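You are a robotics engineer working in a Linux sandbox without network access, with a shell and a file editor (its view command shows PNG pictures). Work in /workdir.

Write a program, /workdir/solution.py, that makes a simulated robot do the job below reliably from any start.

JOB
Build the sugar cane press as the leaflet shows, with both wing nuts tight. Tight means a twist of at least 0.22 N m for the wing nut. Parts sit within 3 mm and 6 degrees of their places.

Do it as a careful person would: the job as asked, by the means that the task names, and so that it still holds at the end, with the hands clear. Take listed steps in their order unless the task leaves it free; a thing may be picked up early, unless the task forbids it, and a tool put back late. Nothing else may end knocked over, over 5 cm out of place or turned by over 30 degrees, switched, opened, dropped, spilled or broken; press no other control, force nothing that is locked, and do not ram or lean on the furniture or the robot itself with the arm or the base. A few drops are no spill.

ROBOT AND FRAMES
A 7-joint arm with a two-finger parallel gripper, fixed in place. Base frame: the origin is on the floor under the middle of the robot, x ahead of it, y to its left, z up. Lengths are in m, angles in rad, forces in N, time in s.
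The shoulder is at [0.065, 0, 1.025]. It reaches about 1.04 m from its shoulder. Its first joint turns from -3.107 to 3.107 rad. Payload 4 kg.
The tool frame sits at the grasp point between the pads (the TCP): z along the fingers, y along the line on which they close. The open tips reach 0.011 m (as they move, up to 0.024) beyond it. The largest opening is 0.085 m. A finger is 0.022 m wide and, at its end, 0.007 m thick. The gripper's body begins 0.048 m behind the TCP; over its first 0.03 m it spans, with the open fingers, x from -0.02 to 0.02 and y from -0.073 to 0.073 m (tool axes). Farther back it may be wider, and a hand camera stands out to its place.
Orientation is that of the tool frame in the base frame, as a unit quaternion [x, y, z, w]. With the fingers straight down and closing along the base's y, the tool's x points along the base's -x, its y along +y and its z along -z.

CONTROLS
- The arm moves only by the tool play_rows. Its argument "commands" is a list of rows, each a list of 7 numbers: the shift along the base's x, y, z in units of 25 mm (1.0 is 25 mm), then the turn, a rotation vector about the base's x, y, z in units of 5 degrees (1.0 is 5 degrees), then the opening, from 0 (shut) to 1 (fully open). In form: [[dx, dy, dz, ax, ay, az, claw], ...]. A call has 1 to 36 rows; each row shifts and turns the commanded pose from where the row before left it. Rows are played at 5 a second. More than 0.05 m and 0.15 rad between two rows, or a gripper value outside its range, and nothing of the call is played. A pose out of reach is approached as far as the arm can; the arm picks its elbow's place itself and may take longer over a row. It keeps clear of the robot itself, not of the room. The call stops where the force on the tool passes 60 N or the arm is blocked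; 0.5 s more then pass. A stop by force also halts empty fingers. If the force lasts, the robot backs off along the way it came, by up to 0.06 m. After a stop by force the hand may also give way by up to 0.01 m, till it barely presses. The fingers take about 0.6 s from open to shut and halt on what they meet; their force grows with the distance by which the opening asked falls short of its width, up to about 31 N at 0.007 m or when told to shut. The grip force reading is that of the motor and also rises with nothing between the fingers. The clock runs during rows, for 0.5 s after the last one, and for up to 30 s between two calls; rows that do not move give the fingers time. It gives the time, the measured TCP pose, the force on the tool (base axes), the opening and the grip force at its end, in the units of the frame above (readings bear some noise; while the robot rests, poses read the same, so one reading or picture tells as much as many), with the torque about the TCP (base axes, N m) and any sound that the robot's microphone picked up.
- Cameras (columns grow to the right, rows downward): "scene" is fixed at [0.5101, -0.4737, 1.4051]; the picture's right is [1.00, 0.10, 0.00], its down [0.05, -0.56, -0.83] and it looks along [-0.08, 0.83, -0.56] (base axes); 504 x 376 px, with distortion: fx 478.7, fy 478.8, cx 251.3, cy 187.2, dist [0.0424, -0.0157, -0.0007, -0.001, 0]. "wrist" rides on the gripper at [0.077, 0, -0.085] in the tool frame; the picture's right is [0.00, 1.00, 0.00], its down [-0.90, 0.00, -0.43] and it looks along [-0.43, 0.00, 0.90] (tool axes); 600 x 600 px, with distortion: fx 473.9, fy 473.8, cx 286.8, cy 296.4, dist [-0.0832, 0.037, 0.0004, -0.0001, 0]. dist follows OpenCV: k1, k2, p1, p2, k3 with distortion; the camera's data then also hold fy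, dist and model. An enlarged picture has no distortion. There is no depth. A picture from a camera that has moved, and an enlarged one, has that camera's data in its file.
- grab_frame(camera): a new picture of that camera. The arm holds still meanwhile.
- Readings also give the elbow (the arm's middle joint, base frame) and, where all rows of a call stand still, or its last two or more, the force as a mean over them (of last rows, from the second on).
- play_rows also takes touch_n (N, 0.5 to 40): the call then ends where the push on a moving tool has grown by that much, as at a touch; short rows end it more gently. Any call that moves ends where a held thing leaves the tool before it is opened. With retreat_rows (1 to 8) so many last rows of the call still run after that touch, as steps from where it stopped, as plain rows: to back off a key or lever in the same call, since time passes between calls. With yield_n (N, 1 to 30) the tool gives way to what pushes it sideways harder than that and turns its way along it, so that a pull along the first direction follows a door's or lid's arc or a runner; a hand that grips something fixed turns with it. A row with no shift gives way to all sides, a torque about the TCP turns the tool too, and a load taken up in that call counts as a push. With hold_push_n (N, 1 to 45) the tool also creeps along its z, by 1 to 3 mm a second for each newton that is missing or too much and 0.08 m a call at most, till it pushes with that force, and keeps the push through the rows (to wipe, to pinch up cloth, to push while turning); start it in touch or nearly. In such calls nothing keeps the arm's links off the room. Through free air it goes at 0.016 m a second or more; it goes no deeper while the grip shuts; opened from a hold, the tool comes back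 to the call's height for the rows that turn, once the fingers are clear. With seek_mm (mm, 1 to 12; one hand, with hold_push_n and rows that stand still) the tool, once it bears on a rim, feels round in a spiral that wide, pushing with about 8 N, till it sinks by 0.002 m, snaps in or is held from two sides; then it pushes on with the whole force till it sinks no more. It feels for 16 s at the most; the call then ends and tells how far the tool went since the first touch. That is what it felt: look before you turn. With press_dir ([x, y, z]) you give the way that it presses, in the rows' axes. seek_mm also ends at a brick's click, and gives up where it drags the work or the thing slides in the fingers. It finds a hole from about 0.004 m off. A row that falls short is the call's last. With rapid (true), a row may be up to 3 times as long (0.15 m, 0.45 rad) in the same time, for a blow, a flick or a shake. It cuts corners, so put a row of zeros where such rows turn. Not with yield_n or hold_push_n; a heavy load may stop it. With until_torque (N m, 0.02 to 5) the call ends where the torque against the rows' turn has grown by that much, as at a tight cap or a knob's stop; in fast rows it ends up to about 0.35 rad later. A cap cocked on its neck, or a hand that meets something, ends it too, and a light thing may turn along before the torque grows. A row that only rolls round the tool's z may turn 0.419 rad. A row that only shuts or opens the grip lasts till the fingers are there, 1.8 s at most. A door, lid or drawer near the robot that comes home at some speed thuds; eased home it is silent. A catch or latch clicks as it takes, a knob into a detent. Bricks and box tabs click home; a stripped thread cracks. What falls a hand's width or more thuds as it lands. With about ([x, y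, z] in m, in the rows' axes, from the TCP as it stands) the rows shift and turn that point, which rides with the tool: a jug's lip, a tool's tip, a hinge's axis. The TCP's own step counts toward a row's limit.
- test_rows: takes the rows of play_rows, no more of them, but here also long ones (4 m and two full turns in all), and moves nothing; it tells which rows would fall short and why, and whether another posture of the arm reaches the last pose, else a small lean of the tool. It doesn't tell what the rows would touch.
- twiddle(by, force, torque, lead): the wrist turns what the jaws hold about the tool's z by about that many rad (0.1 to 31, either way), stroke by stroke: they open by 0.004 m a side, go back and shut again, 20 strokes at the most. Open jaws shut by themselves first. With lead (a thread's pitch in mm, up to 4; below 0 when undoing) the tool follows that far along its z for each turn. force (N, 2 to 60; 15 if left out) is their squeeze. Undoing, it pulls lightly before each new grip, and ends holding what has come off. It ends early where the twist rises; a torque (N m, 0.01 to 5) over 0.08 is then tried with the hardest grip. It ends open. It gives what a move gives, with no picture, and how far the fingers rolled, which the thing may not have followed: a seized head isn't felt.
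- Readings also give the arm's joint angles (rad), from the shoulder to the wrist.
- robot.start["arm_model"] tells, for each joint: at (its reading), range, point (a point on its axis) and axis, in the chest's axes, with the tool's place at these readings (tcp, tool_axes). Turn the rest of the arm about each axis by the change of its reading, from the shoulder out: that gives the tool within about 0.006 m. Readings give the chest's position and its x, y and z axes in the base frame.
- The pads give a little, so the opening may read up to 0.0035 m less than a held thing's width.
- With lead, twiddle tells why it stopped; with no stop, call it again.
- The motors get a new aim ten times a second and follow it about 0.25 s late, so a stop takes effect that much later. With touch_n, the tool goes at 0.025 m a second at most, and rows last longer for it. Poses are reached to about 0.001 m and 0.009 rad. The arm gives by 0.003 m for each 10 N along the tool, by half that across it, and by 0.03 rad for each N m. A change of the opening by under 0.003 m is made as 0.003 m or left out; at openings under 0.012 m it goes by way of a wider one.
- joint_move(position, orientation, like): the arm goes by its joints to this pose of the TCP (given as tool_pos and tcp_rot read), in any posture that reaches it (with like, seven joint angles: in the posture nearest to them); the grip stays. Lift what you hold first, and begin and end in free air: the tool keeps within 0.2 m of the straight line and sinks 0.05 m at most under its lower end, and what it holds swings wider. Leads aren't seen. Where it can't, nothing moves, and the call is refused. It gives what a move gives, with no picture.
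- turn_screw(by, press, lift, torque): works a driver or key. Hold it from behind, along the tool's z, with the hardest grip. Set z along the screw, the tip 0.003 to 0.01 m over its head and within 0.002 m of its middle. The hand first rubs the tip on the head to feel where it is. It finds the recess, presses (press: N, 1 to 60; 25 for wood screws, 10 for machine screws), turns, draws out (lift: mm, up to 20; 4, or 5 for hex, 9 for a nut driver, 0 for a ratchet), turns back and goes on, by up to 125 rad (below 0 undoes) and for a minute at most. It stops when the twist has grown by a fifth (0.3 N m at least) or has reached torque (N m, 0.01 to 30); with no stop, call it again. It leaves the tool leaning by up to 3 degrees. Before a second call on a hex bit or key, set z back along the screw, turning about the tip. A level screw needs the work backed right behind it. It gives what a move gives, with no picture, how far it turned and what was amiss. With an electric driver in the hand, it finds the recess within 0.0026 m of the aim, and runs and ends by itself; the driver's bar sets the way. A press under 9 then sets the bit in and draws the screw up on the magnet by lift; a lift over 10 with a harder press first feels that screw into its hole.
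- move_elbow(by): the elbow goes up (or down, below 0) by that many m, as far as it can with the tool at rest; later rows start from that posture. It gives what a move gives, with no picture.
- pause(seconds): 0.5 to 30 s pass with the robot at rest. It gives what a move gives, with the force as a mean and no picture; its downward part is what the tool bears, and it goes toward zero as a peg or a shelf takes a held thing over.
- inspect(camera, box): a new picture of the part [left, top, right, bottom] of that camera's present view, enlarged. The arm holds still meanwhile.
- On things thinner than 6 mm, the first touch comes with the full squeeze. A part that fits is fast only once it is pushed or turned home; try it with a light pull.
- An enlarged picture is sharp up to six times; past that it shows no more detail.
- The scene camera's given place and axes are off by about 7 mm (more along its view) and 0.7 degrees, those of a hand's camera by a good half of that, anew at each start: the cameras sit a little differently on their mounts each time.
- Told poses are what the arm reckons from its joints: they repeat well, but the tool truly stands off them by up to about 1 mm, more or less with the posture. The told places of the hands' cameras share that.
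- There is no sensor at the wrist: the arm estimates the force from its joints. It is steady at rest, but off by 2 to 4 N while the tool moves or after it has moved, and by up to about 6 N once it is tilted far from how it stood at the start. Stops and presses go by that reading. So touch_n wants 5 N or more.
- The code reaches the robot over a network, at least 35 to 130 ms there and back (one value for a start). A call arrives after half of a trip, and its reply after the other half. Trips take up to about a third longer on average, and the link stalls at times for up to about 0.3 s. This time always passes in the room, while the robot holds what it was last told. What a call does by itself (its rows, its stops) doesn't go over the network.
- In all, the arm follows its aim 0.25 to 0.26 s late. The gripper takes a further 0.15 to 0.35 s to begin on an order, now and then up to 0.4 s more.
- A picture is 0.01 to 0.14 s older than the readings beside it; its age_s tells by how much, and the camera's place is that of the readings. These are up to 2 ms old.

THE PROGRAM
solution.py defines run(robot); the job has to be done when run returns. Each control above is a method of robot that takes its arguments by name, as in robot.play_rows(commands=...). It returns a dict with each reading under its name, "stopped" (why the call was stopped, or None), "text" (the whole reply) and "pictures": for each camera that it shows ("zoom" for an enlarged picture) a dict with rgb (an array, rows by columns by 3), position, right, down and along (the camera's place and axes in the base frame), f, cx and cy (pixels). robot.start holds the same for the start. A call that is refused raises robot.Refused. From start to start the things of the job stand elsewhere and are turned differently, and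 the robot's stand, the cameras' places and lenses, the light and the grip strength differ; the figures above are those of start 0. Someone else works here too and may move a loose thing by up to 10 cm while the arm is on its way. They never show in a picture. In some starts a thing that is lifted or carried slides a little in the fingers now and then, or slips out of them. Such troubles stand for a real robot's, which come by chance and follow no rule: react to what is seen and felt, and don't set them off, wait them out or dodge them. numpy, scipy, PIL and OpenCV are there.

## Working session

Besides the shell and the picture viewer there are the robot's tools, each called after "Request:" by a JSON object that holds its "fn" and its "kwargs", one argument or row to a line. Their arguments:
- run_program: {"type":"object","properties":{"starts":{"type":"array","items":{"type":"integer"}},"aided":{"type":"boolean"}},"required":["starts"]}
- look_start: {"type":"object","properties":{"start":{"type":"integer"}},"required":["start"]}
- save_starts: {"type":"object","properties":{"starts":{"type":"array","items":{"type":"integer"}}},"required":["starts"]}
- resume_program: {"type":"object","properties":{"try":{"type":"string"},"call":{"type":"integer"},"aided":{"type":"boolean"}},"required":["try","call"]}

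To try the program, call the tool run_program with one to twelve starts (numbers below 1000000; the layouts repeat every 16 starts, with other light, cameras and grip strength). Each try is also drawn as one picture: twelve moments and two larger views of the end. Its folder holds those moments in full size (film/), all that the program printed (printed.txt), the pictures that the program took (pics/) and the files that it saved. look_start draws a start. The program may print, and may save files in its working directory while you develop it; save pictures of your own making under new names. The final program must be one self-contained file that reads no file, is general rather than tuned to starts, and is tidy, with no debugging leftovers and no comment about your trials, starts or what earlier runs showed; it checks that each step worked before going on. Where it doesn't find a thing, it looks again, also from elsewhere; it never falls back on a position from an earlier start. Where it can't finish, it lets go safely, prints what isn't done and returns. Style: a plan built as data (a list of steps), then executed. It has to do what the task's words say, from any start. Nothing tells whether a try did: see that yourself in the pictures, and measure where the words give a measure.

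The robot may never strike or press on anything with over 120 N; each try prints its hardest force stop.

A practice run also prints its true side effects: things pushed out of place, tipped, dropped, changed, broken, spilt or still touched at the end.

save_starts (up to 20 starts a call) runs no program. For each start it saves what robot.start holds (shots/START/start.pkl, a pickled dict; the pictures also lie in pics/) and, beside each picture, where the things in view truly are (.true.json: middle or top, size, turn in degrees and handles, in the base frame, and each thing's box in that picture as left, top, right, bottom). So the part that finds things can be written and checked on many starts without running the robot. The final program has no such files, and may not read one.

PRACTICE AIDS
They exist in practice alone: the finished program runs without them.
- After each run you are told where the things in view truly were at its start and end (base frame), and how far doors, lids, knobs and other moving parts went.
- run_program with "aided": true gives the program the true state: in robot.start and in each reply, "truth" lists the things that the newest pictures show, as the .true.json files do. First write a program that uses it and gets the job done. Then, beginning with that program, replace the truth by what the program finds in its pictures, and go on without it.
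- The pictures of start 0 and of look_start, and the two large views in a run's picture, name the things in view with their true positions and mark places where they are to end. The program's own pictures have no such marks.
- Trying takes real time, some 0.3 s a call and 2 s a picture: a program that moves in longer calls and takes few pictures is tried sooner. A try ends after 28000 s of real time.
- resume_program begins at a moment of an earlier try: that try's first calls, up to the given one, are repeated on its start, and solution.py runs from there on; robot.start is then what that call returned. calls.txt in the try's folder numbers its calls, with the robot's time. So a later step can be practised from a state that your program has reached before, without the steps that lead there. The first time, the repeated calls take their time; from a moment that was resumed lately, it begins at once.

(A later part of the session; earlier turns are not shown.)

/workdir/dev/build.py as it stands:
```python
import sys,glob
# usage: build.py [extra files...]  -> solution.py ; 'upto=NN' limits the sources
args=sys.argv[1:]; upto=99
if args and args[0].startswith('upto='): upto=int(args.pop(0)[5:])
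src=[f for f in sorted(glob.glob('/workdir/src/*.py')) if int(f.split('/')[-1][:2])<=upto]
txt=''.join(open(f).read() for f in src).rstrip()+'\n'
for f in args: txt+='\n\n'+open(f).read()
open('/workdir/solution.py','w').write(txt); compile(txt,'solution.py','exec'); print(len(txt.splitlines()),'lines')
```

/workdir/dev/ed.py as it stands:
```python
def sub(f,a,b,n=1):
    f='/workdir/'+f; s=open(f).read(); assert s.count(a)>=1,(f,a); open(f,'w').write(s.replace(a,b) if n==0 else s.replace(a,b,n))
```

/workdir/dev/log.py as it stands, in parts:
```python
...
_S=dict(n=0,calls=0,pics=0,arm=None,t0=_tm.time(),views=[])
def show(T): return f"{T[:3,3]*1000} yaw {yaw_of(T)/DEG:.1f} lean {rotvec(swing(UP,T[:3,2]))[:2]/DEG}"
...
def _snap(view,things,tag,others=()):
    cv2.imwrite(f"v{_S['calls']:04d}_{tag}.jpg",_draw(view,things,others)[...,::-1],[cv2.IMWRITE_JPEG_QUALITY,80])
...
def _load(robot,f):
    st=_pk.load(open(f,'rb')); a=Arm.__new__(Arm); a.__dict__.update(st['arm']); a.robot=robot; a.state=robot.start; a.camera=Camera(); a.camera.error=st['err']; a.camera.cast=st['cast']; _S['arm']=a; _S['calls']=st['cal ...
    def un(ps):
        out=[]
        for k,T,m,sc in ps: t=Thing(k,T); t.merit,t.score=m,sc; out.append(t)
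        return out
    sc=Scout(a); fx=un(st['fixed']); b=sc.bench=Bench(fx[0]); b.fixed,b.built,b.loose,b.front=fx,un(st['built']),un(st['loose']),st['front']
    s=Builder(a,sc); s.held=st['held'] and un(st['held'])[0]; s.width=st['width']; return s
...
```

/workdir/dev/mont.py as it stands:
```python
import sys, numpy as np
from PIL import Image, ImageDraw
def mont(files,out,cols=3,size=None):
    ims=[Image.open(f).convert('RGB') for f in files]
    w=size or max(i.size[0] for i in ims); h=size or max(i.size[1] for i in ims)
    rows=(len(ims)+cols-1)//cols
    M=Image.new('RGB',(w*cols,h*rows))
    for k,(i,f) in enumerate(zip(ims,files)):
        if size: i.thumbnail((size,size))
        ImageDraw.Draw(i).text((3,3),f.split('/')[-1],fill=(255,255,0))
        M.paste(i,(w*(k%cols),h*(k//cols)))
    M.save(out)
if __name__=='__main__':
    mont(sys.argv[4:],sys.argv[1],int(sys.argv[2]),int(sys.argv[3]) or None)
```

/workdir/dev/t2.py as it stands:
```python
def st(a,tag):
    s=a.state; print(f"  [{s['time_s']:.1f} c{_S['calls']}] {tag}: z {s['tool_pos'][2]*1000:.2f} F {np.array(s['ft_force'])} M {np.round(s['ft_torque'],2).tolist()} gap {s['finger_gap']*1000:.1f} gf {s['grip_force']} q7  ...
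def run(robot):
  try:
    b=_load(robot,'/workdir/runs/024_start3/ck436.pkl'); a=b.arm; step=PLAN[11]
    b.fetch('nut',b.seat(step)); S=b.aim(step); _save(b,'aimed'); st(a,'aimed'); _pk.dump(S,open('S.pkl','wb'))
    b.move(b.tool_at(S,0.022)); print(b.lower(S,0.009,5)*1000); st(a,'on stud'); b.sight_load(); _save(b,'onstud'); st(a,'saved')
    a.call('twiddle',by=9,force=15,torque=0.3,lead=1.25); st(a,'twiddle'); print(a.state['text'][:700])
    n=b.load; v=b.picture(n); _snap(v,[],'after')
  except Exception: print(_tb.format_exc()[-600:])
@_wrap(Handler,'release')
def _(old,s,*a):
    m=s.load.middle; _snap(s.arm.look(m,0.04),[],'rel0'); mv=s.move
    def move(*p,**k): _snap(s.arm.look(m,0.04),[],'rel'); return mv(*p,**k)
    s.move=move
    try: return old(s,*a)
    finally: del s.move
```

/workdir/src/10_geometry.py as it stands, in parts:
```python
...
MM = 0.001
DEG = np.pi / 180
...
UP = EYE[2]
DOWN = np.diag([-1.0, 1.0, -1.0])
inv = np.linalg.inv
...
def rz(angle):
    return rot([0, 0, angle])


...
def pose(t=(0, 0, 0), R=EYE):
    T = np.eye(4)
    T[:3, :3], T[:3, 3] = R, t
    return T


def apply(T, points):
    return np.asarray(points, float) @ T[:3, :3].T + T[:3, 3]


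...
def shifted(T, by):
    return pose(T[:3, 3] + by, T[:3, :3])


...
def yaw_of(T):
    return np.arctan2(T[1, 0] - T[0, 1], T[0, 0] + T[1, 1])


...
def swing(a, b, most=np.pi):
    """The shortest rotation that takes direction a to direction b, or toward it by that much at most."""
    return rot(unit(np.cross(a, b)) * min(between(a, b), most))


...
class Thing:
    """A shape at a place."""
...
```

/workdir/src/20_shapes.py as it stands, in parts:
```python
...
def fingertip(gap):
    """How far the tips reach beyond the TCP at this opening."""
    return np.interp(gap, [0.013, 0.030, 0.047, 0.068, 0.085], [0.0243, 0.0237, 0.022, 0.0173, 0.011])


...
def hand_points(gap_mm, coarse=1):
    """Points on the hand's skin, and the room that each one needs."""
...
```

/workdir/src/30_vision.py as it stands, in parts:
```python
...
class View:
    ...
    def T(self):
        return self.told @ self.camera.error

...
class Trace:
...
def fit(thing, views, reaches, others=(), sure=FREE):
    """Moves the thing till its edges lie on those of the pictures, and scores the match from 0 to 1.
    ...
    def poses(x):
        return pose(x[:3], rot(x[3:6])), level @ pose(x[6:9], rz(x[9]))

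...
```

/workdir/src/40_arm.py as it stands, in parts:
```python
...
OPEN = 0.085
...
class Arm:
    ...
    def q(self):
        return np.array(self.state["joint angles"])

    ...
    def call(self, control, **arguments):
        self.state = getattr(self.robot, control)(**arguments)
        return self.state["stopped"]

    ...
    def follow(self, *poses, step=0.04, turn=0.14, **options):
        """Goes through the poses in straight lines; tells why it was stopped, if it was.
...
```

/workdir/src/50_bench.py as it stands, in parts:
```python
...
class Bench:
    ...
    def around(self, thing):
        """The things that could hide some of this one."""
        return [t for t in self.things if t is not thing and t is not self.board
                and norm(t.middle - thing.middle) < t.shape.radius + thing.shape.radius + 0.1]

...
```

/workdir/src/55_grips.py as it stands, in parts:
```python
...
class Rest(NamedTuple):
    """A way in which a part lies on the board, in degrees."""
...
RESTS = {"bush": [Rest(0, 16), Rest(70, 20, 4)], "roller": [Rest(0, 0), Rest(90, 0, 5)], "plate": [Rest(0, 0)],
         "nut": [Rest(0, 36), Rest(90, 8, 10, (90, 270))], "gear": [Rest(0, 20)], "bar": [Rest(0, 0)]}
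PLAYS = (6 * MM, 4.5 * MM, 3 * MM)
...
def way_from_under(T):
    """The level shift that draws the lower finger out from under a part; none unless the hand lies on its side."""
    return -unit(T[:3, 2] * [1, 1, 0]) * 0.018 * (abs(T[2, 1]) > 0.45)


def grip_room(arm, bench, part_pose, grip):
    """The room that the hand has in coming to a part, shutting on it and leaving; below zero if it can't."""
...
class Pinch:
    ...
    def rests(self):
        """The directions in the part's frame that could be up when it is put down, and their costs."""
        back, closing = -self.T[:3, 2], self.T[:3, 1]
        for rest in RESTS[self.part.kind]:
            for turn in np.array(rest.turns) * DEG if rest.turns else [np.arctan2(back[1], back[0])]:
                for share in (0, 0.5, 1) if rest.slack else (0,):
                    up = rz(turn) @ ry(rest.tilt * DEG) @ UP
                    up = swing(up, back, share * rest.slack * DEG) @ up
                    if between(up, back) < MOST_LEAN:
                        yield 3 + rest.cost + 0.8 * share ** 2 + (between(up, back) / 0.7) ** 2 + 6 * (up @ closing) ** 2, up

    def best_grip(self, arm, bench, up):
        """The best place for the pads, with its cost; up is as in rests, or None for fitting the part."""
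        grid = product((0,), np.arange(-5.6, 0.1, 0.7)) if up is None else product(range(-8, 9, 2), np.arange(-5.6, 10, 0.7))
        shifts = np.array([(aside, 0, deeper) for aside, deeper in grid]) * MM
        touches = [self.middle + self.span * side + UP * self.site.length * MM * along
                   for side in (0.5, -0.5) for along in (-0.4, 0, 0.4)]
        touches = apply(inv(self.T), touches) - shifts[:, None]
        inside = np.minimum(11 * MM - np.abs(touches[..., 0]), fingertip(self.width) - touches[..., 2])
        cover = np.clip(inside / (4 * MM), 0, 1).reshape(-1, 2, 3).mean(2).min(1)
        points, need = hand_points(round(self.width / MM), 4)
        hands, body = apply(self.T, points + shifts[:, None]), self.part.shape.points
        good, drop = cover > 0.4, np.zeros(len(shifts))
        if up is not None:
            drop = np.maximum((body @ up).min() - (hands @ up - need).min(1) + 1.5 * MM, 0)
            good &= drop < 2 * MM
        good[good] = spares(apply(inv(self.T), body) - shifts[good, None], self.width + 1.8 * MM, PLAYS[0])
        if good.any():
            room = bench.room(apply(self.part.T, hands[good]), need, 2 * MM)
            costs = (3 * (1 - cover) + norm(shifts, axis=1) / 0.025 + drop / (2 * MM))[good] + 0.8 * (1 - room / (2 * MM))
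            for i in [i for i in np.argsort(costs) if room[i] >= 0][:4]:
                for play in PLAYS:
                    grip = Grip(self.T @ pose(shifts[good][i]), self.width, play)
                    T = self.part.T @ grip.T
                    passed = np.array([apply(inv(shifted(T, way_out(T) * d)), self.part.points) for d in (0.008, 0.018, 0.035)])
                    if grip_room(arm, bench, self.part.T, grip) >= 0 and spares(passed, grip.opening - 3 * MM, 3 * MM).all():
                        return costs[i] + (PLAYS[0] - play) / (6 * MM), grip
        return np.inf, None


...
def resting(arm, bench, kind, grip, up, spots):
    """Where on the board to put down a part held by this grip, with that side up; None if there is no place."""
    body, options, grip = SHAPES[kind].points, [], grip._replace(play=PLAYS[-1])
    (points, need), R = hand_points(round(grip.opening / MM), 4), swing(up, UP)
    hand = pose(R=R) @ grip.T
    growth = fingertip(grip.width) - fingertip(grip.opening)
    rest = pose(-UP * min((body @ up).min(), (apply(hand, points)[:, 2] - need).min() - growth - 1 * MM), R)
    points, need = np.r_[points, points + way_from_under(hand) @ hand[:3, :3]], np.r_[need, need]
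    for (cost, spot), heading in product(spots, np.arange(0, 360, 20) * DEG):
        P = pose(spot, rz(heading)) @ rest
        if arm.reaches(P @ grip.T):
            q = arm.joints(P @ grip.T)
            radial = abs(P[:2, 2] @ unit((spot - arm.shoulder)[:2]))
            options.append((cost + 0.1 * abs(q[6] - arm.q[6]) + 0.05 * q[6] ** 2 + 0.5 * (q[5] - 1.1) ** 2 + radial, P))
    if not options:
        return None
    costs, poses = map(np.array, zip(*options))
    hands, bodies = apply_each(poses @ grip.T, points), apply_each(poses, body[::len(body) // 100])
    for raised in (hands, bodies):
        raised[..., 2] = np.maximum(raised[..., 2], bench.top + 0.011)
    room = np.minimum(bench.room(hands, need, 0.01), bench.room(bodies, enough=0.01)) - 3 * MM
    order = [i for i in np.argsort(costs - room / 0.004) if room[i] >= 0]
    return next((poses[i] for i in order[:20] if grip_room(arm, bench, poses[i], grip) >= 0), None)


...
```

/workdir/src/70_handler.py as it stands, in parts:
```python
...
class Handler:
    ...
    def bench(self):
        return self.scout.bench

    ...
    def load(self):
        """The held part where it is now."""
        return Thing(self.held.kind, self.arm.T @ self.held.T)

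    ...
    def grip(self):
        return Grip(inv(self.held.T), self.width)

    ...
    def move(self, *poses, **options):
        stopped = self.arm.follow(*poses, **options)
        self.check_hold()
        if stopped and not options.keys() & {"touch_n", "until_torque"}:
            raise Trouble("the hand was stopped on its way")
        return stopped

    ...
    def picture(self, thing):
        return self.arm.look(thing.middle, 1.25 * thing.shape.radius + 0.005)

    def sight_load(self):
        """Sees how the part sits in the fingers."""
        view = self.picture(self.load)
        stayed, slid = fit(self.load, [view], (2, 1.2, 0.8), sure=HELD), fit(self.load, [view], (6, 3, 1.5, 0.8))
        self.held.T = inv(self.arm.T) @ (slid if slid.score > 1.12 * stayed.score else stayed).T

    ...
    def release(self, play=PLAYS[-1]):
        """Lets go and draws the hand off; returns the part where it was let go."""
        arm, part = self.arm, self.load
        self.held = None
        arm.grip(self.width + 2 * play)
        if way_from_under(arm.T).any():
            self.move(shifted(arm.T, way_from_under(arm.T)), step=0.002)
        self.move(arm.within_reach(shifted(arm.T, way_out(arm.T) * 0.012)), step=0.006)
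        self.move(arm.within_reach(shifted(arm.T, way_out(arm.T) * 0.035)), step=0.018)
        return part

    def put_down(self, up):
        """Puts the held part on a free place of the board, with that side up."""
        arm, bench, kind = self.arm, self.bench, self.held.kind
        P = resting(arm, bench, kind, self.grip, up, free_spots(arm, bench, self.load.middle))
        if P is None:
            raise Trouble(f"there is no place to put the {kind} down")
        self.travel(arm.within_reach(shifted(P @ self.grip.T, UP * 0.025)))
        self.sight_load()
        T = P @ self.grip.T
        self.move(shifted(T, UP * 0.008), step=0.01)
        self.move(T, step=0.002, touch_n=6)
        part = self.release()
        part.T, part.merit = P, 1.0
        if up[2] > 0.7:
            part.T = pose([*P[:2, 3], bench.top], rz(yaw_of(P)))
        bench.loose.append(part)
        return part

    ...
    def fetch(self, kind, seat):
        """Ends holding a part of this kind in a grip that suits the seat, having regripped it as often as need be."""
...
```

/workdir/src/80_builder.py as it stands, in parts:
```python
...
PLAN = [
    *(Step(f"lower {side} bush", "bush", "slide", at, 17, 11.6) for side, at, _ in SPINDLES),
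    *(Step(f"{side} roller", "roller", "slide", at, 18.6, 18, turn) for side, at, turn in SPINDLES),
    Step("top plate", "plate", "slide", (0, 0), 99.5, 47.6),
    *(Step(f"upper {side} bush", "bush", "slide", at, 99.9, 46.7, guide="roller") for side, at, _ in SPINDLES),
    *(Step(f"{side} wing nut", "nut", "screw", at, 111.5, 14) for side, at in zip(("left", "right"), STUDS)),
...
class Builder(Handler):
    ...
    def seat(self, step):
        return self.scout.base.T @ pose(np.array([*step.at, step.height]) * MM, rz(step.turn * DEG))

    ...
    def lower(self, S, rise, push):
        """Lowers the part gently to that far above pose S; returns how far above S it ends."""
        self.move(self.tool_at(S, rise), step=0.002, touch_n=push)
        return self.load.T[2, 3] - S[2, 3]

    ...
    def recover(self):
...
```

View /workdir/pics/m.png

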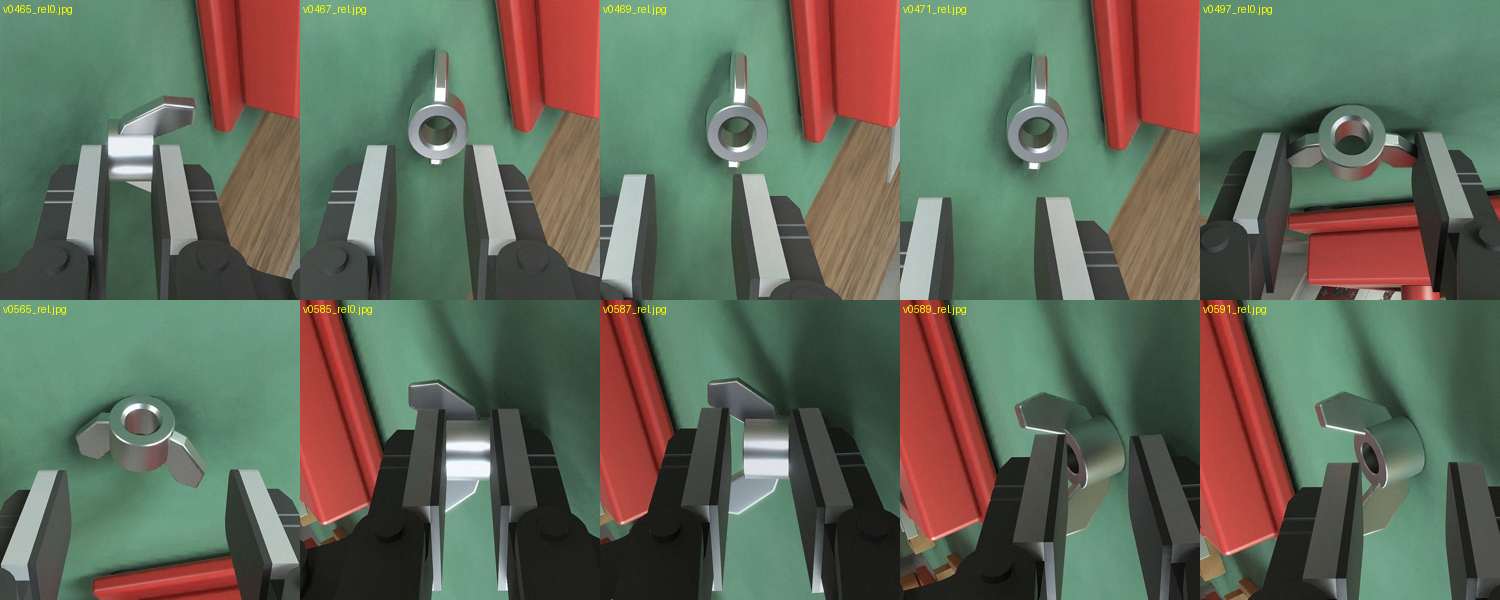

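```bash
cd /workdir && python3 - <<'E'
exec(open('/workdir/dev/ed.py').read())
sub('src/55_grips.py','''    (points, need), R = hand_points(round(grip.opening / MM), 4), swing(up, UP)
    hand = pose(R=R) @ grip.T
    growth = fingertip(grip.width) - fingertip(grip.opening)
    rest = pose(-UP * min((body @ up).min(), (apply(hand, points)[:, 2] - need).min() - growth - 1 * MM), R)
''','''    points, need = hand_points(round(grip.opening / MM), 4)
    rest = pose(-UP * (body @ up).min(), swing(up, UP))
    hand = rest @ grip.T
''')
sub('src/55_grips.py','''grip_room(arm, bench, poses[i], grip) >= 0''','''grip_room(arm, bench, shifted(poses[i], UP * 5 * MM), grip) >= 0''')
sub('src/55_grips.py','Rest(0, 36)','Rest(0, 35)')
sub('src/55_grips.py','0.8 * share ** 2','1.5 * share ** 2')
sub('src/55_grips.py','''            good &= drop < 2 * MM''','''            good &= drop < 1.5 * MM''')
sub('src/70_handler.py','''        arm.grip(self.width + 2 * play)
        if way_from_under(arm.T).any():
            self.move(shifted(arm.T, way_from_under(arm.T)), step=0.002)
''','''        if way_from_under(arm.T).any():
            arm.grip(self.width + 4 * MM)
            self.move(shifted(arm.T, way_from_under(arm.T) + UP * 1.5 * MM), step=0.002)
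        else:
            arm.grip(self.width + 2 * play)
''')
sub('src/70_handler.py','''        self.move(T, step=0.002, touch_n=6)
''','''        self.move(shifted(T, -UP * 3 * MM), step=0.0015, touch_n=6)
''')
E
sed -i 's/^    m=s.load.middle; _snap/    st(s.arm,"rel"); m=s.load.middle; _snap/; s/def move(\*p,\*\*k): _snap/def move(*p,**k): st(s.arm,"rel"); _snap/' dev/t2.py
python3 dev/build.py dev/log.py dev/t2.py
```

```text
1813 lines
```

Request:
{"fn": "resume_program", "kwargs": {
  "try": "024_start3",
  "call": 436
}}

```text
start 3: the program ran to its end; ended at 491 s after 24 calls; force stops 0; side effects: none; picture: runs/029_start3/film.png
truly, at the start (base frame, m): red press base middle [0.4, 0.357, 0.817], turned -45.0 degrees; brass bush middle [-0.002, 0.525, 0.762], turned -54.0 degrees; brass bush middle [0.077, 0.588, 0.762], turned -28.0 degrees; fluted roller middle [0.171, 0.569, 0.816], turned -12.0 degrees; iron gear middle [0.664, 0.025, 0.758], turned -129.0 degrees; brass bush middle [0.104, 0.644, 0.762], turned 134.0 degrees; brass bush middle [0.103, 0.534, 0.762], turned 117.0 degrees; fluted roller middle [0.422, 0.515, 0.816], turned 125.0 degrees; iron gear middle [0.416, 0.072, 0.758], turned 167.0 degrees; brass bush middle [0.25, 0.559, 0.762], turned -49.0 degrees; brass bush middle [0.201, 0.655, 0.762], turned -148.0 degrees; fluted roller middle [0.327, 0.556, 0.816], turned -155.0 degrees; iron gear middle [0.538, 0.054, 0.758], turned 68.0 degrees; red top plate middle [0.647, 0.223, 0.766], turned -45.0 degrees; turning bar middle [0.293, 0.251, 0.787], turned -45.0 degrees; wing nut middle [0.567, 0.374, 0.76], turned 37.0 degrees
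truly, at the end (base frame, m): red press base middle [0.4, 0.357, 0.817], turned -45.0 degrees; brass bush middle [0.417, 0.331, 0.866], turned -55.0 degrees; brass bush middle [0.418, 0.375, 0.866], turned -53.0 degrees; fluted roller middle [0.417, 0.332, 0.84], turned -34.0 degrees; iron gear middle [0.664, 0.025, 0.758], turned -129.0 degrees; brass bush middle [0.374, 0.375, 0.866], turned 93.0 degrees; fluted roller middle [0.418, 0.374, 0.84], turned 136.0 degrees; iron gear middle [0.416, 0.072, 0.758], turned 167.0 degrees; fluted roller middle [0.374, 0.374, 0.84], turned -122.0 degrees; iron gear middle [0.538, 0.054, 0.758], turned 68.0 degrees; red top plate middle [0.407, 0.364, 0.862], turned -45.0 degrees; turning bar middle [0.293, 0.251, 0.787], turned -45.0 degrees; wing nut middle [0.561, 0.357, 0.76], turned 27.0 degrees; wing nut middle [0.492, -0.039, 0.749], turned 62.0 degrees; green work board middle [0.375, 0.332, 0.756], turned -45.0 degrees; bar rest middle [0.296, 0.254, 0.762], turned -45.0 degrees
[474s c451]   study nut score 0.53 moved 3.4 tilt 90 [ 94.9 165.3   8.5] yaw 100.7 lean [12.6 89.4]
[474s c451]   plan w11.9 play 6.0 lean 8 up 35 3.8s
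[480s c453]    pick nut 0.59 shift [ 0.2 -0.2  0. ] turn [-0.5 -0.4 -0.1]
[484s c455]    guarded8 free left [ 0.2  0.5 -0.1] F [0.  0.7 1.7]
[488s c459]    load 0.61 gap 12.1 shift [ 0.3  0.3 -0.3] turn [0.7 0.3 0. ]
[491s c460]    call play_rows stop: stopped in row 5: the held thing left the tool; the commanded pose is now the measured one F [-0.8 -0.4 -0.6] gap 0.0 q3 0.20 
^^^^^^^^^^^^^^^^^^^^^^^^^^^^^^^^^^
  File "solution.py", line 1432, in travel
    self.move(*route(self.arm, self.bench, T, load))
    ~~~~~~~~~^^^^^^^^^^^^^^^^^^^^^^^^^^^^^^^^^^^^^^^
  File "solution.py", line 1716, in <lambda>
    new=lambda *a,**k:f(old,*a,**k)
                      ~^^^^^^^^^^^^
  File "solution.py", line 1768, in _
    r=old(s,*poses,**k)
  File "solution.py", line 1425, in move
    self.check_hold()
    ~~~~~~~~~~~~~~~^^
  File "solution.py", line 1421, in check_hold
    raise Trouble(f"the {kind} is not in the fingers")
<run_path>.Trouble: the nut is not in the fingers
```

```bash
cd /workdir/runs/029_start3 && python3 ../../dev/mont.py /workdir/pics/m.png 3 400 v*load* ../028_start3/v0460_load.jpg ../028_start3/v0517_load.jpg
```

```text
(no output)
```

View /workdir/pics/m.png

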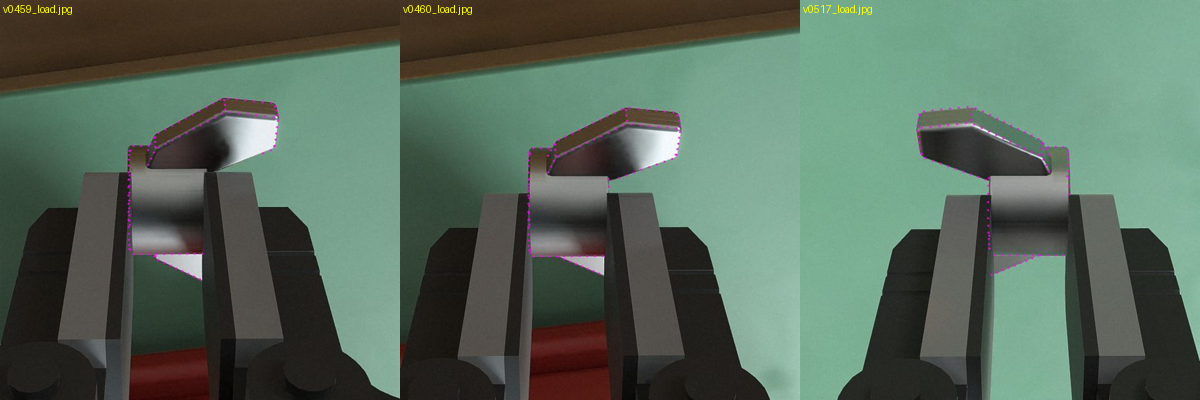

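```bash
cd /workdir && python3 - <<'E'
exec(open('/workdir/dev/ed.py').read())
sub('dev/t2.py',"""    b.fetch('nut',b.seat(step)); S=""","""    for _ in range(4):
        try: b.fetch('nut',b.seat(step)); break
        except Trouble as t: print('TROUBLE',t); b.recover()
    S=""")
E
python3 dev/build.py dev/log.py dev/t2.py
```

```text
1816 lines
```

Request:
{"fn": "resume_program", "kwargs": {
  "try": "024_start3",
  "call": 436
}}

```text
start 3: the program ran to its end; ended at 574 s after 60 calls; force stops 0; side effects: none; picture: runs/030_start3/film.png
truly, at the start (base frame, m): red press base middle [0.4, 0.357, 0.817], turned -45.0 degrees; brass bush middle [-0.002, 0.525, 0.762], turned -54.0 degrees; brass bush middle [0.077, 0.588, 0.762], turned -28.0 degrees; fluted roller middle [0.171, 0.569, 0.816], turned -12.0 degrees; iron gear middle [0.664, 0.025, 0.758], turned -129.0 degrees; brass bush middle [0.104, 0.644, 0.762], turned 134.0 degrees; brass bush middle [0.103, 0.534, 0.762], turned 117.0 degrees; fluted roller middle [0.422, 0.515, 0.816], turned 125.0 degrees; iron gear middle [0.416, 0.072, 0.758], turned 167.0 degrees; brass bush middle [0.25, 0.559, 0.762], turned -49.0 degrees; brass bush middle [0.201, 0.655, 0.762], turned -148.0 degrees; fluted roller middle [0.327, 0.556, 0.816], turned -155.0 degrees; iron gear middle [0.538, 0.054, 0.758], turned 68.0 degrees; red top plate middle [0.647, 0.223, 0.766], turned -45.0 degrees; turning bar middle [0.293, 0.251, 0.787], turned -45.0 degrees; wing nut middle [0.567, 0.374, 0.76], turned 37.0 degrees
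truly, at the end (base frame, m): red press base middle [0.4, 0.357, 0.817], turned -45.0 degrees; brass bush middle [0.417, 0.331, 0.866], turned -55.0 degrees; brass bush middle [0.418, 0.375, 0.866], turned -53.0 degrees; fluted roller middle [0.417, 0.332, 0.84], turned -34.0 degrees; iron gear middle [0.664, 0.025, 0.758], turned -129.0 degrees; brass bush middle [0.374, 0.375, 0.866], turned 93.0 degrees; iron gear middle [0.416, 0.072, 0.758], turned 167.0 degrees; fluted roller middle [0.374, 0.374, 0.84], turned -122.0 degrees; iron gear middle [0.538, 0.054, 0.758], turned 68.0 degrees; red top plate middle [0.407, 0.364, 0.862], turned -45.0 degrees; turning bar middle [0.293, 0.251, 0.787], turned -45.0 degrees; wing nut middle [0.472, 0.299, 0.885], turned -20.0 degrees; wing nut middle [0.491, -0.039, 0.749], turned 63.0 degrees; green work board middle [0.375, 0.332, 0.756], turned -45.0 degrees; bar rest middle [0.296, 0.254, 0.762], turned -45.0 degrees
.1] F [ 0.1 -0.2  0.7]
[487s c460]    load 0.62 gap 11.6 shift [-0.1  0.6 -0.3] turn [-0.1  0.7  0.5]
[497s c463]    load 0.56 gap 11.6 shift [-0.1  0.5 -0.3] turn [ 0.9  1.2 -0.2]
[501s c465]    guarded6 TOUCH left [0.3 0.1 4.2] F [-3.5 -0.7  1.7]
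  [501.0 c465] rel: z 778.30 F [-3.5 -0.7  1.7] M [-0.04, -0.12, -0.16] gap 11.6 gf 41.8 q7 -1.45 stop=stopped in row 8: the force on the tool changed by as much as was asked; the commanded pose now lies
  [502.6 c467] rel: z 778.40 F [-3.5 -0.1  0.1] M [0.05, -0.32, -0.48] gap 16.3 gf 0.0 q7 -1.45 stop=
  [505.3 c469] rel: z 779.20 F [-3.  -0.1  1.2] M [-0.11, -0.2, -0.45] gap 16.3 gf 0.1 q7 -1.45 stop=
  [506.4 c471] rel: z 785.80 F [-2.7 -0.8 -0.2] M [-0.02, -0.25, -0.19] gap 16.3 gf 0.1 q7 -1.46 stop=
[508s c473]   put [ 390. -125.   -0.] yaw -175.0 lean [0. 0.]
[513s c476]   scan +nut[344, -179, -2]t84m0.46
[518s c480]   study nut score 0.59 moved 0.3 tilt 1 [ 389.9 -125.4    0.1] yaw 173.7 lean [-0.8  0.2]
[518s c480]   plan w37.5 play 6.0 lean 1 up None 0.9s
[523s c482]    pick nut 0.62 shift [0.1 0.1 0. ] turn [-0.5  0.   0.2]
[526s c484]    guarded8 free left [-0.7  0.6 -0.1] F [-0.2 -1.4  1.1]
[530s c488]    load 0.57 gap 38.1 shift [0.3 0.6 0.3] turn [-0.6  1.2  0.1]
[534s c490]    load 0.55 gap 38.1 shift [-0.3 -0.1 -0.5] turn [ 0.2 -0.2  1. ]
[534s c491]    sight_base base 0.66 shift [ 0.3  0.2 -0. ] turn [ 0.   0.  -0.1]
  [533.9 c491] aimed: z 969.70 F [-1.1 -1.2  0.2] M [0.25, -0.25, -0.11] gap 38.1 gf 41.7 q7 -0.11 stop=
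[537s c493]    guarded5 free left [-0.   0.4  0.1] F [ 0.8 -2.5  1.6]
9.106949706092493
  [537.2 c493] on stud: z 909.50 F [ 0.8 -2.5  1.6] M [0.11, 0.09, 0.0] gap 38.1 gf 41.9 q7 -0.13 stop=
[537s c494]    load 0.58 gap 38.1 shift [0.3 0.1 0.2] turn [-0.2  0.2 -0.2]
  [537.2 c494] saved: z 909.50 F [ 0.8 -2.5  1.6] M [0.11, 0.09, 0.0] gap 38.1 gf 41.9 q7 -0.13 stop=
[574s c495]    call twiddle stop:  F [-0.1 -1.5  1.1] gap 55.6 q3 0.50 
  [573.8 c495] twiddle: z 908.30 F [-0.1 -1.5  1.1] M [0.37, -0.32, 0.06] gap 55.6 gf 0.1 q7 -2.27 stop=
time_s: 573.8
tool_pos: [0.4723, 0.2992, 0.9083]
tcp_rot: [-0.573, 0.82, 0.009, -0.011]
ft_force: [-0.1, -1.5, 1.1]
mean force: [-0.14, -1.53, 1.06]
ft_torque: [0.37, -0.32, 0.06]
finger_gap: 0.0556
grip_force: 0.1
joint angles: [0.909, 0.641, 0.496, 1.477, -0.337, 1.134, -2.267]
elbow: [0.221, 0.1959, 1.36]
chest position: [-0.0001, 0.0, 1.0248]
chest axes: [[1.0, 0.0, 0.0], [0.0, 1.0, 0.0], [0.0, 0.0, 1.0]]
fingers rolled: 9.006
strokes: 4
```

```bash
cd /workdir && cat > dev/t3.py <<'E'
def st(a,tag):
    s=a.state; print(f"  [{s['time_s']:.1f} c{_S['calls']}] {tag}: z {s['tool_pos'][2]*1000:.2f} F {np.array(s['ft_force'])} M {np.round(s['ft_torque'],2).tolist()} gap {s['finger_gap']*1000:.1f} gf {s['grip_force']} q7 {a.q[6]:.2f} q3 {a.q[2]:.2f} stop={(s['stopped'] or '')[:100]}")
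def run(robot):
  try:
    b=_load(robot,'/workdir/runs/030_start3/onstud.pkl'); a=b.arm; step=PLAN[11]; S=_pk.load(open('/workdir/runs/030_start3/S.pkl','rb'))
    print(b.lower(S,0.0,6)*1000); st(a,'on thread'); b.sight_load(); n=b.load; b.held=None
    for k in range(6):
        a.call('twiddle',by=7,force=15,torque=0.3,lead=1.25); st(a,'twiddle'); print(a.state['text'].split('chest axes')[1].split('\n',1)[1]); 
        if k==0: print([k for k in a.state])
        v=b.picture(n); best=max((fit(Thing('nut',shifted(n.T@pose(R=rz(t*DEG)),UP*dz*MM)),[v],(2,1),b.bench.around(n),(2e-4,2e-4,0.02,1e-3,1e-3,0.5)) for t in range(0,180,15) for dz in (0,-2)),key=lambda t:t.score); n=best; _snap(v,[n],'after')
        print('   nut',round(n.score,2),show(inv(S)@n.T),'tool yaw',round(yaw_of(inv(S)@a.T@pose(R=DOWN))/DEG))
  except Exception: print(_tb.format_exc()[-600:])
E
python3 dev/build.py dev/log.py dev/t3.py; sed -n '490,500p' runs/030_start3/calls.txt | cut -c1-200
```

```text
1808 lines
490 534.0 s inspect
491 534.2 s inspect
492 535.2 s play_rows
493 537.2 s play_rows
494 537.4 s inspect
495 573.8 s twiddle
496 573.9 s inspect
```

Request:
{"fn": "resume_program", "kwargs": {
  "try": "030_start3",
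  "call": 494
}}

```text
start 3: the program ran to its end; ended at 747 s after 14 calls; force stops 0; side effects: tebu base is still touched; tebu nut0 is still touched; picture: runs/031_start3/film.png
truly, at the start (base frame, m): red press base middle [0.4, 0.357, 0.817], turned -45.0 degrees; brass bush middle [-0.002, 0.525, 0.762], turned -54.0 degrees; brass bush middle [0.077, 0.588, 0.762], turned -28.0 degrees; fluted roller middle [0.171, 0.569, 0.816], turned -12.0 degrees; iron gear middle [0.664, 0.025, 0.758], turned -129.0 degrees; brass bush middle [0.104, 0.644, 0.762], turned 134.0 degrees; brass bush middle [0.103, 0.534, 0.762], turned 117.0 degrees; fluted roller middle [0.422, 0.515, 0.816], turned 125.0 degrees; iron gear middle [0.416, 0.072, 0.758], turned 167.0 degrees; brass bush middle [0.25, 0.559, 0.762], turned -49.0 degrees; brass bush middle [0.201, 0.655, 0.762], turned -148.0 degrees; fluted roller middle [0.327, 0.556, 0.816], turned -155.0 degrees; iron gear middle [0.538, 0.054, 0.758], turned 68.0 degrees; red top plate middle [0.647, 0.223, 0.766], turned -45.0 degrees; turning bar middle [0.293, 0.251, 0.787], turned -45.0 degrees; wing nut middle [0.567, 0.374, 0.76], turned 37.0 degrees
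truly, at the end (base frame, m): red press base middle [0.4, 0.357, 0.817], turned -45.0 degrees; brass bush middle [0.417, 0.331, 0.866], turned -56.0 degrees; fluted roller middle [0.417, 0.332, 0.84], turned -34.0 degrees; iron gear middle [0.664, 0.025, 0.758], turned -129.0 degrees; brass bush middle [0.374, 0.375, 0.866], turned 93.0 degrees; iron gear middle [0.416, 0.072, 0.758], turned 167.0 degrees; fluted roller middle [0.374, 0.374, 0.84], turned -122.0 degrees; iron gear middle [0.538, 0.054, 0.758], turned 68.0 degrees; red top plate middle [0.407, 0.364, 0.862], turned -45.0 degrees; turning bar middle [0.293, 0.251, 0.787], turned -45.0 degrees; wing nut middle [0.472, 0.299, 0.879], turned 92.0 degrees; wing nut middle [0.491, -0.039, 0.749], turned 63.0 degrees; green work board middle [0.375, 0.332, 0.756], turned -45.0 degrees; bar rest middle [0.296, 0.254, 0.762], turned -45.0 degrees
[539s c495]    guarded6 TOUCH left [ 0.1 -0.1  6.6] F [ 0.3 -1.2  2. ]
6.6320500176720865
  [538.8 c495] on thread: z 907.20 F [ 0.3 -1.2  2. ] M [0.2, -0.03, -0.01] gap 38.1 gf 41.3 q7 -0.14 q3 -0.59 stop=stopped in row 4: the force on the tool changed by as much as was asked; the commanded pose now lies
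[539s c496]    load 0.58 gap 38.1 shift [-0.1  0.2 -0.1] turn [ 0.8 -0.  -0.1]
[574s c497]    call twiddle stop:  F [-0.2 -0.7  0.5] gap 55.3 q3 0.03 
  [574.2 c497] twiddle: z 905.50 F [-0.2 -0.7  0.5] M [0.13, -0.16, 0.05] gap 55.3 gf 0.0 q7 -0.53 q3 0.03 stop=
fingers rolled: 6.999
strokes: 4
['stopped', 'text', 'time_s', 'tool_pos', 'tcp_rot', 'ft_force', 'mean force', 'ft_torque', 'finger_gap', 'grip_force', 'joint angles', 'elbow', 'chest position', 'chest axes', 'fingers rolled', 'strokes', 'pictures']
   nut 0.61 [-0.3 -0.2  5.7] yaw 139.5 lean [-0.  -0.7] tool yaw 49
[610s c499]    call twiddle stop:  F [-0.4 -1.5  0.9] gap 55.3 q3 0.24 
  [610.0 c499] twiddle: z 904.10 F [-0.4 -1.5  0.9] M [0.33, -0.35, 0.04] gap 55.3 gf 0.0 q7 -1.14 q3 0.24 stop=
fingers rolled: 6.999
strokes: 4
   nut 0.62 [-0.4  0.1  4.5] yaw -80.9 lean [-0.1 -0.6] tool yaw 8
[646s c501]    call twiddle stop:  F [-0.9 -0.9  1.6] gap 55.3 q3 0.42 
  [645.5 c501] twiddle: z 903.80 F [-0.9 -0.9  1.6] M [0.06, -0.48, 0.03] gap 55.3 gf 0.1 q7 -1.76 q3 0.42 stop=
fingers rolled: 6.999
strokes: 4
   nut 0.67 [-0.5  0.1  2.9] yaw 57.6 lean [-0.3 -0.6] tool yaw -33
[681s c503]    call twiddle stop:  F [-1.2 -1.1  1.5] gap 55.6 q3 0.60 
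  [680.8 c503] twiddle: z 903.90 F [-1.2 -1.1  1.5] M [0.38, -0.2, 0.22] gap 55.6 gf 0.2 q7 -2.38 q3 0.60 stop=
fingers rolled: 6.999
strokes: 4
   nut 0.59 [-0.4  0.4  1.8] yaw -163.0 lean [-0.2 -0.6] tool yaw -74
[715s c505]    call twiddle stop:  F [-0.2 -1.6  1.8] gap 56.4 q3 0.76 
  [714.9 c505] twiddle: z 902.80 F [-0.2 -1.6  1.8] M [0.41, -0.15, 0.08] gap 56.4 gf 0.0 q7 -3.00 q3 0.76 stop=
fingers rolled: 6.999
strokes: 3
   nut 0.59 [-0.1  0.3  0.2] yaw -24.2 lean [-0.1 -0.6] tool yaw -116
[746s c507]    call twiddle stop: the grip shut on nothing F [ 0.9 -0.3  3.2] gap 4.8 q3 0.44 
  [746.4 c507] twiddle: z 906.10 F [ 0.9 -0.3  3.2] M [0.23, -0.09, 0.85] gap 4.8 gf 38.8 q7 -1.97 q3 0.44 stop=the grip shut on nothing
fingers rolled: 2.496
strokes: 2
stopped: the grip shut on nothing
   nut 0.53 [-0.1  0.5 -0.9] yaw 139.1 lean [-0.1 -0.6] tool yaw -45
```

```bash
cd /workdir && cat > dev/t3.py <<'E'
def st(a,tag):
    s=a.state; print(f"  [{s['time_s']:.1f} c{_S['calls']}] {tag}: z {s['tool_pos'][2]*1000:.2f} yaw {yaw_of(a.T@pose(R=DOWN))/DEG:.1f} F {np.array(s['ft_force'])} M {np.round(s['ft_torque'],2).tolist()} gap {s['finger_gap']*1000:.1f} q7 {a.q[6]:.2f} q3 {a.q[2]:.2f} {(s['stopped'] or '')[:60]}")
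def run(robot):
  try:
    b=_load(robot,'/workdir/runs/030_start3/onstud.pkl'); a=b.arm; step=PLAN[11]; S=_pk.load(open('/workdir/runs/030_start3/S.pkl','rb')); _S['calls']=496
    n=b.load; b.held=None
    def roll(by,per,**k):
        m=int(np.ceil(abs(by)/per)); z=a.T[:3,2]
        return a.call('play_rows',commands=[[0,0,0,*(z*by/m/(5*DEG)).tolist(),a.asked_gap/OPEN]]*m,**k)
    a.grip(0.046); T=a.T; T[:2,3]=S[:2,3]; a.follow(T)
    roll(-np.pi,0.4); a.grip(0); st(a,'start')
    for k in range(14):
        r=roll(np.pi,0.2,until_torque=0.15); st(a,'fwd')
        if r: break
        a.grip(0.046); a.follow(shifted(a.T,-UP*0.625*MM)); roll(-np.pi,0.4); a.grip(0); 
    for k in range(10):
        roll(0.03,0.03); st(a,'step')
        if abs(a.state['ft_torque'][2])>0.7: break
    a.grip(0.046); st(a,'open')
    v=b.picture(n); best=max((fit(Thing('nut',shifted(S@pose(R=rz(t*DEG)),UP*dz*MM)),[v],(2,1),b.bench.around(n),(2e-4,2e-4,0.02,1e-3,1e-3,0.5)) for t in range(0,180,15) for dz in (0,2)),key=lambda t:t.score); n=best; _snap(v,[n],'after')
    print('   nut',round(n.score,2),show(inv(S)@n.T),'tool yaw',round(yaw_of(inv(S)@a.T@pose(R=DOWN))/DEG))
  except Exception: print(_tb.format_exc()[-600:])
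E
python3 dev/build.py dev/log.py dev/t3.py
```

```text
1818 lines
```

Request:
{"fn": "resume_program", "kwargs": {
  "try": "031_start3",
  "call": 496
}}

```text
start 3: the program ran to its end; ended at 557 s after 17 calls; force stops 0; side effects: none; picture: runs/032_start3/film.png
truly, at the start (base frame, m): red press base middle [0.4, 0.357, 0.817], turned -45.0 degrees; brass bush middle [-0.002, 0.525, 0.762], turned -54.0 degrees; brass bush middle [0.077, 0.588, 0.762], turned -28.0 degrees; fluted roller middle [0.171, 0.569, 0.816], turned -12.0 degrees; iron gear middle [0.664, 0.025, 0.758], turned -129.0 degrees; brass bush middle [0.104, 0.644, 0.762], turned 134.0 degrees; brass bush middle [0.103, 0.534, 0.762], turned 117.0 degrees; fluted roller middle [0.422, 0.515, 0.816], turned 125.0 degrees; iron gear middle [0.416, 0.072, 0.758], turned 167.0 degrees; brass bush middle [0.25, 0.559, 0.762], turned -49.0 degrees; brass bush middle [0.201, 0.655, 0.762], turned -148.0 degrees; fluted roller middle [0.327, 0.556, 0.816], turned -155.0 degrees; iron gear middle [0.538, 0.054, 0.758], turned 68.0 degrees; red top plate middle [0.647, 0.223, 0.766], turned -45.0 degrees; turning bar middle [0.293, 0.251, 0.787], turned -45.0 degrees; wing nut middle [0.567, 0.374, 0.76], turned 37.0 degrees
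truly, at the end (base frame, m): red press base middle [0.4, 0.357, 0.817], turned -45.0 degrees; brass bush middle [0.417, 0.331, 0.866], turned -56.0 degrees; brass bush middle [0.418, 0.375, 0.866], turned -53.0 degrees; fluted roller middle [0.417, 0.332, 0.84], turned -34.0 degrees; iron gear middle [0.664, 0.025, 0.758], turned -129.0 degrees; brass bush middle [0.374, 0.375, 0.866], turned 93.0 degrees; fluted roller middle [0.418, 0.374, 0.84], turned 136.0 degrees; iron gear middle [0.416, 0.072, 0.758], turned 167.0 degrees; fluted roller middle [0.374, 0.374, 0.84], turned -122.0 degrees; iron gear middle [0.538, 0.054, 0.758], turned 68.0 degrees; red top plate middle [0.407, 0.364, 0.862], turned -45.0 degrees; turning bar middle [0.293, 0.251, 0.787], turned -45.0 degrees; wing nut middle [0.472, 0.299, 0.886], turned 101.0 degrees; wing nut middle [0.491, -0.039, 0.749], turned 62.0 degrees; green work board middle [0.375, 0.332, 0.756], turned -45.0 degrees; bar rest middle [0.296, 0.254, 0.762], turned -45.0 degrees
  [546.1 c500] start: z 907.10 yaw 46.1 F [-1.6 -0.3  2.1] M [0.28, -0.15, 0.01] gap 38.1 q7 2.49 q3 -1.57 
[547s c501]    call play_rows stop: stopped in row 3: the torque grew by the amount asked; the commanded pose is now the measu F [ 0.3 -0.6  1.6] gap 38.1 q3 -1.53 
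  [547.3 c501] fwd: z 907.00 yaw 28.2 F [ 0.3 -0.6  1.6] M [0.14, -0.08, 0.03] gap 38.1 q7 2.20 q3 -1.53 stopped in row 3: the torque grew by the amount asked; the c
  [548.1 c502] step: z 907.00 yaw 26.5 F [ 0.3 -0.8  1.2] M [0.1, -0.15, 0.14] gap 38.1 q7 2.17 q3 -1.52 
  [548.9 c503] step: z 907.00 yaw 24.8 F [-0.1  0.8  1.1] M [-0.1, -0.14, 0.02] gap 38.1 q7 2.15 q3 -1.52 
  [549.7 c504] step: z 907.00 yaw 23.2 F [-0.1 -0.2  1.4] M [0.05, -0.14, 0.01] gap 38.1 q7 2.12 q3 -1.51 
  [550.5 c505] step: z 907.00 yaw 21.3 F [-0.1  0.   0.1] M [0.02, -0.15, 0.06] gap 38.1 q7 2.09 q3 -1.51 
  [551.4 c506] step: z 907.00 yaw 19.8 F [-0.1 -0.1  0.7] M [0.04, -0.1, 0.06] gap 38.1 q7 2.06 q3 -1.50 
  [552.1 c507] step: z 907.00 yaw 18.1 F [ 0.  -2.2  1.4] M [0.56, -0.15, 0.29] gap 38.1 q7 2.04 q3 -1.50 
  [553.0 c508] step: z 907.00 yaw 16.4 F [-1.1 -0.5  0.5] M [0.01, -0.29, 0.27] gap 38.1 q7 2.01 q3 -1.49 
  [553.8 c509] step: z 907.00 yaw 14.7 F [-0.4  0.   1.6] M [0.03, -0.18, 0.25] gap 38.1 q7 1.98 q3 -1.49 
  [554.6 c510] step: z 906.90 yaw 12.9 F [-0.3 -1.2  1. ] M [0.29, -0.23, -0.02] gap 38.1 q7 1.95 q3 -1.48 
  [555.4 c511] step: z 906.90 yaw 11.1 F [-0.1 -1.   0.8] M [0.16, -0.18, -0.02] gap 38.1 q7 1.93 q3 -1.47 
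  [556.4 c512] open: z 906.90 yaw 11.1 F [-0.5  0.   1.2] M [0.07, -0.28, 0.1] gap 46.4 q7 1.93 q3 -1.47 
   nut 0.23 [0.1 0.3 4.8] yaw 153.0 lean [0. 0.] tool yaw -124
```

```bash
cd /workdir && head -20 runs/032_start3/printed.txt
```

```text
  [546.1 c500] start: z 907.10 yaw 46.1 F [-1.6 -0.3  2.1] M [0.28, -0.15, 0.01] gap 38.1 q7 2.49 q3 -1.57 
[547s c501]    call play_rows stop: stopped in row 3: the torque grew by the amount asked; the commanded pose is now the measu F [ 0.3 -0.6  1.6] gap 38.1 q3 -1.53 
  [547.3 c501] fwd: z 907.00 yaw 28.2 F [ 0.3 -0.6  1.6] M [0.14, -0.08, 0.03] gap 38.1 q7 2.20 q3 -1.53 stopped in row 3: the torque grew by the amount asked; the c
  [548.1 c502] step: z 907.00 yaw 26.5 F [ 0.3 -0.8  1.2] M [0.1, -0.15, 0.14] gap 38.1 q7 2.17 q3 -1.52 
  [548.9 c503] step: z 907.00 yaw 24.8 F [-0.1  0.8  1.1] M [-0.1, -0.14, 0.02] gap 38.1 q7 2.15 q3 -1.52 
  [549.7 c504] step: z 907.00 yaw 23.2 F [-0.1 -0.2  1.4] M [0.05, -0.14, 0.01] gap 38.1 q7 2.12 q3 -1.51 
  [550.5 c505] step: z 907.00 yaw 21.3 F [-0.1  0.   0.1] M [0.02, -0.15, 0.06] gap 38.1 q7 2.09 q3 -1.51 
  [551.4 c506] step: z 907.00 yaw 19.8 F [-0.1 -0.1  0.7] M [0.04, -0.1, 0.06] gap 38.1 q7 2.06 q3 -1.50 
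  [552.1 c507] step: z 907.00 yaw 18.1 F [ 0.  -2.2  1.4] M [0.56, -0.15, 0.29] gap 38.1 q7 2.04 q3 -1.50 
  [553.0 c508] step: z 907.00 yaw 16.4 F [-1.1 -0.5  0.5] M [0.01, -0.29, 0.27] gap 38.1 q7 2.01 q3 -1.49 
  [553.8 c509] step: z 907.00 yaw 14.7 F [-0.4  0.   1.6] M [0.03, -0.18, 0.25] gap 38.1 q7 1.98 q3 -1.49 
  [554.6 c510] step: z 906.90 yaw 12.9 F [-0.3 -1.2  1. ] M [0.29, -0.23, -0.02] gap 38.1 q7 1.95 q3 -1.48 
  [555.4 c511] step: z 906.90 yaw 11.1 F [-0.1 -1.   0.8] M [0.16, -0.18, -0.02] gap 38.1 q7 1.93 q3 -1.47 
  [556.4 c512] open: z 906.90 yaw 11.1 F [-0.5  0.   1.2] M [0.07, -0.28, 0.1] gap 46.4 q7 1.93 q3 -1.47 
   nut 0.23 [0.1 0.3 4.8] yaw 153.0 lean [0. 0.] tool yaw -124
```

```bash
cd /workdir && python3 - <<'E'
exec(open('/workdir/dev/ed.py').read())
sub('dev/t3.py',"""    roll(-np.pi,0.4); a.grip(0); st(a,'start')
    for k in range(14):
        r=roll(np.pi,0.2,until_torque=0.15); st(a,'fwd')
""","""    a.grip(0); st(a,'start')
    for k in range(14):
        r=roll(np.pi if k else a.q[6]+1.57,0.15,until_torque=0.4); st(a,'fwd')
""")
sub('dev/t3.py',"roll(-np.pi,0.4); a.grip(0); \n","roll(-np.pi,0.4); a.grip(0); st(a,'back')\n")
sub('dev/t3.py',"for k in range(10):","for k in range(14):")
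sub('dev/t3.py',">0.7: break",">1.2: break")
E
python3 dev/build.py dev/log.py dev/t3.py
```

```text
1818 lines
```

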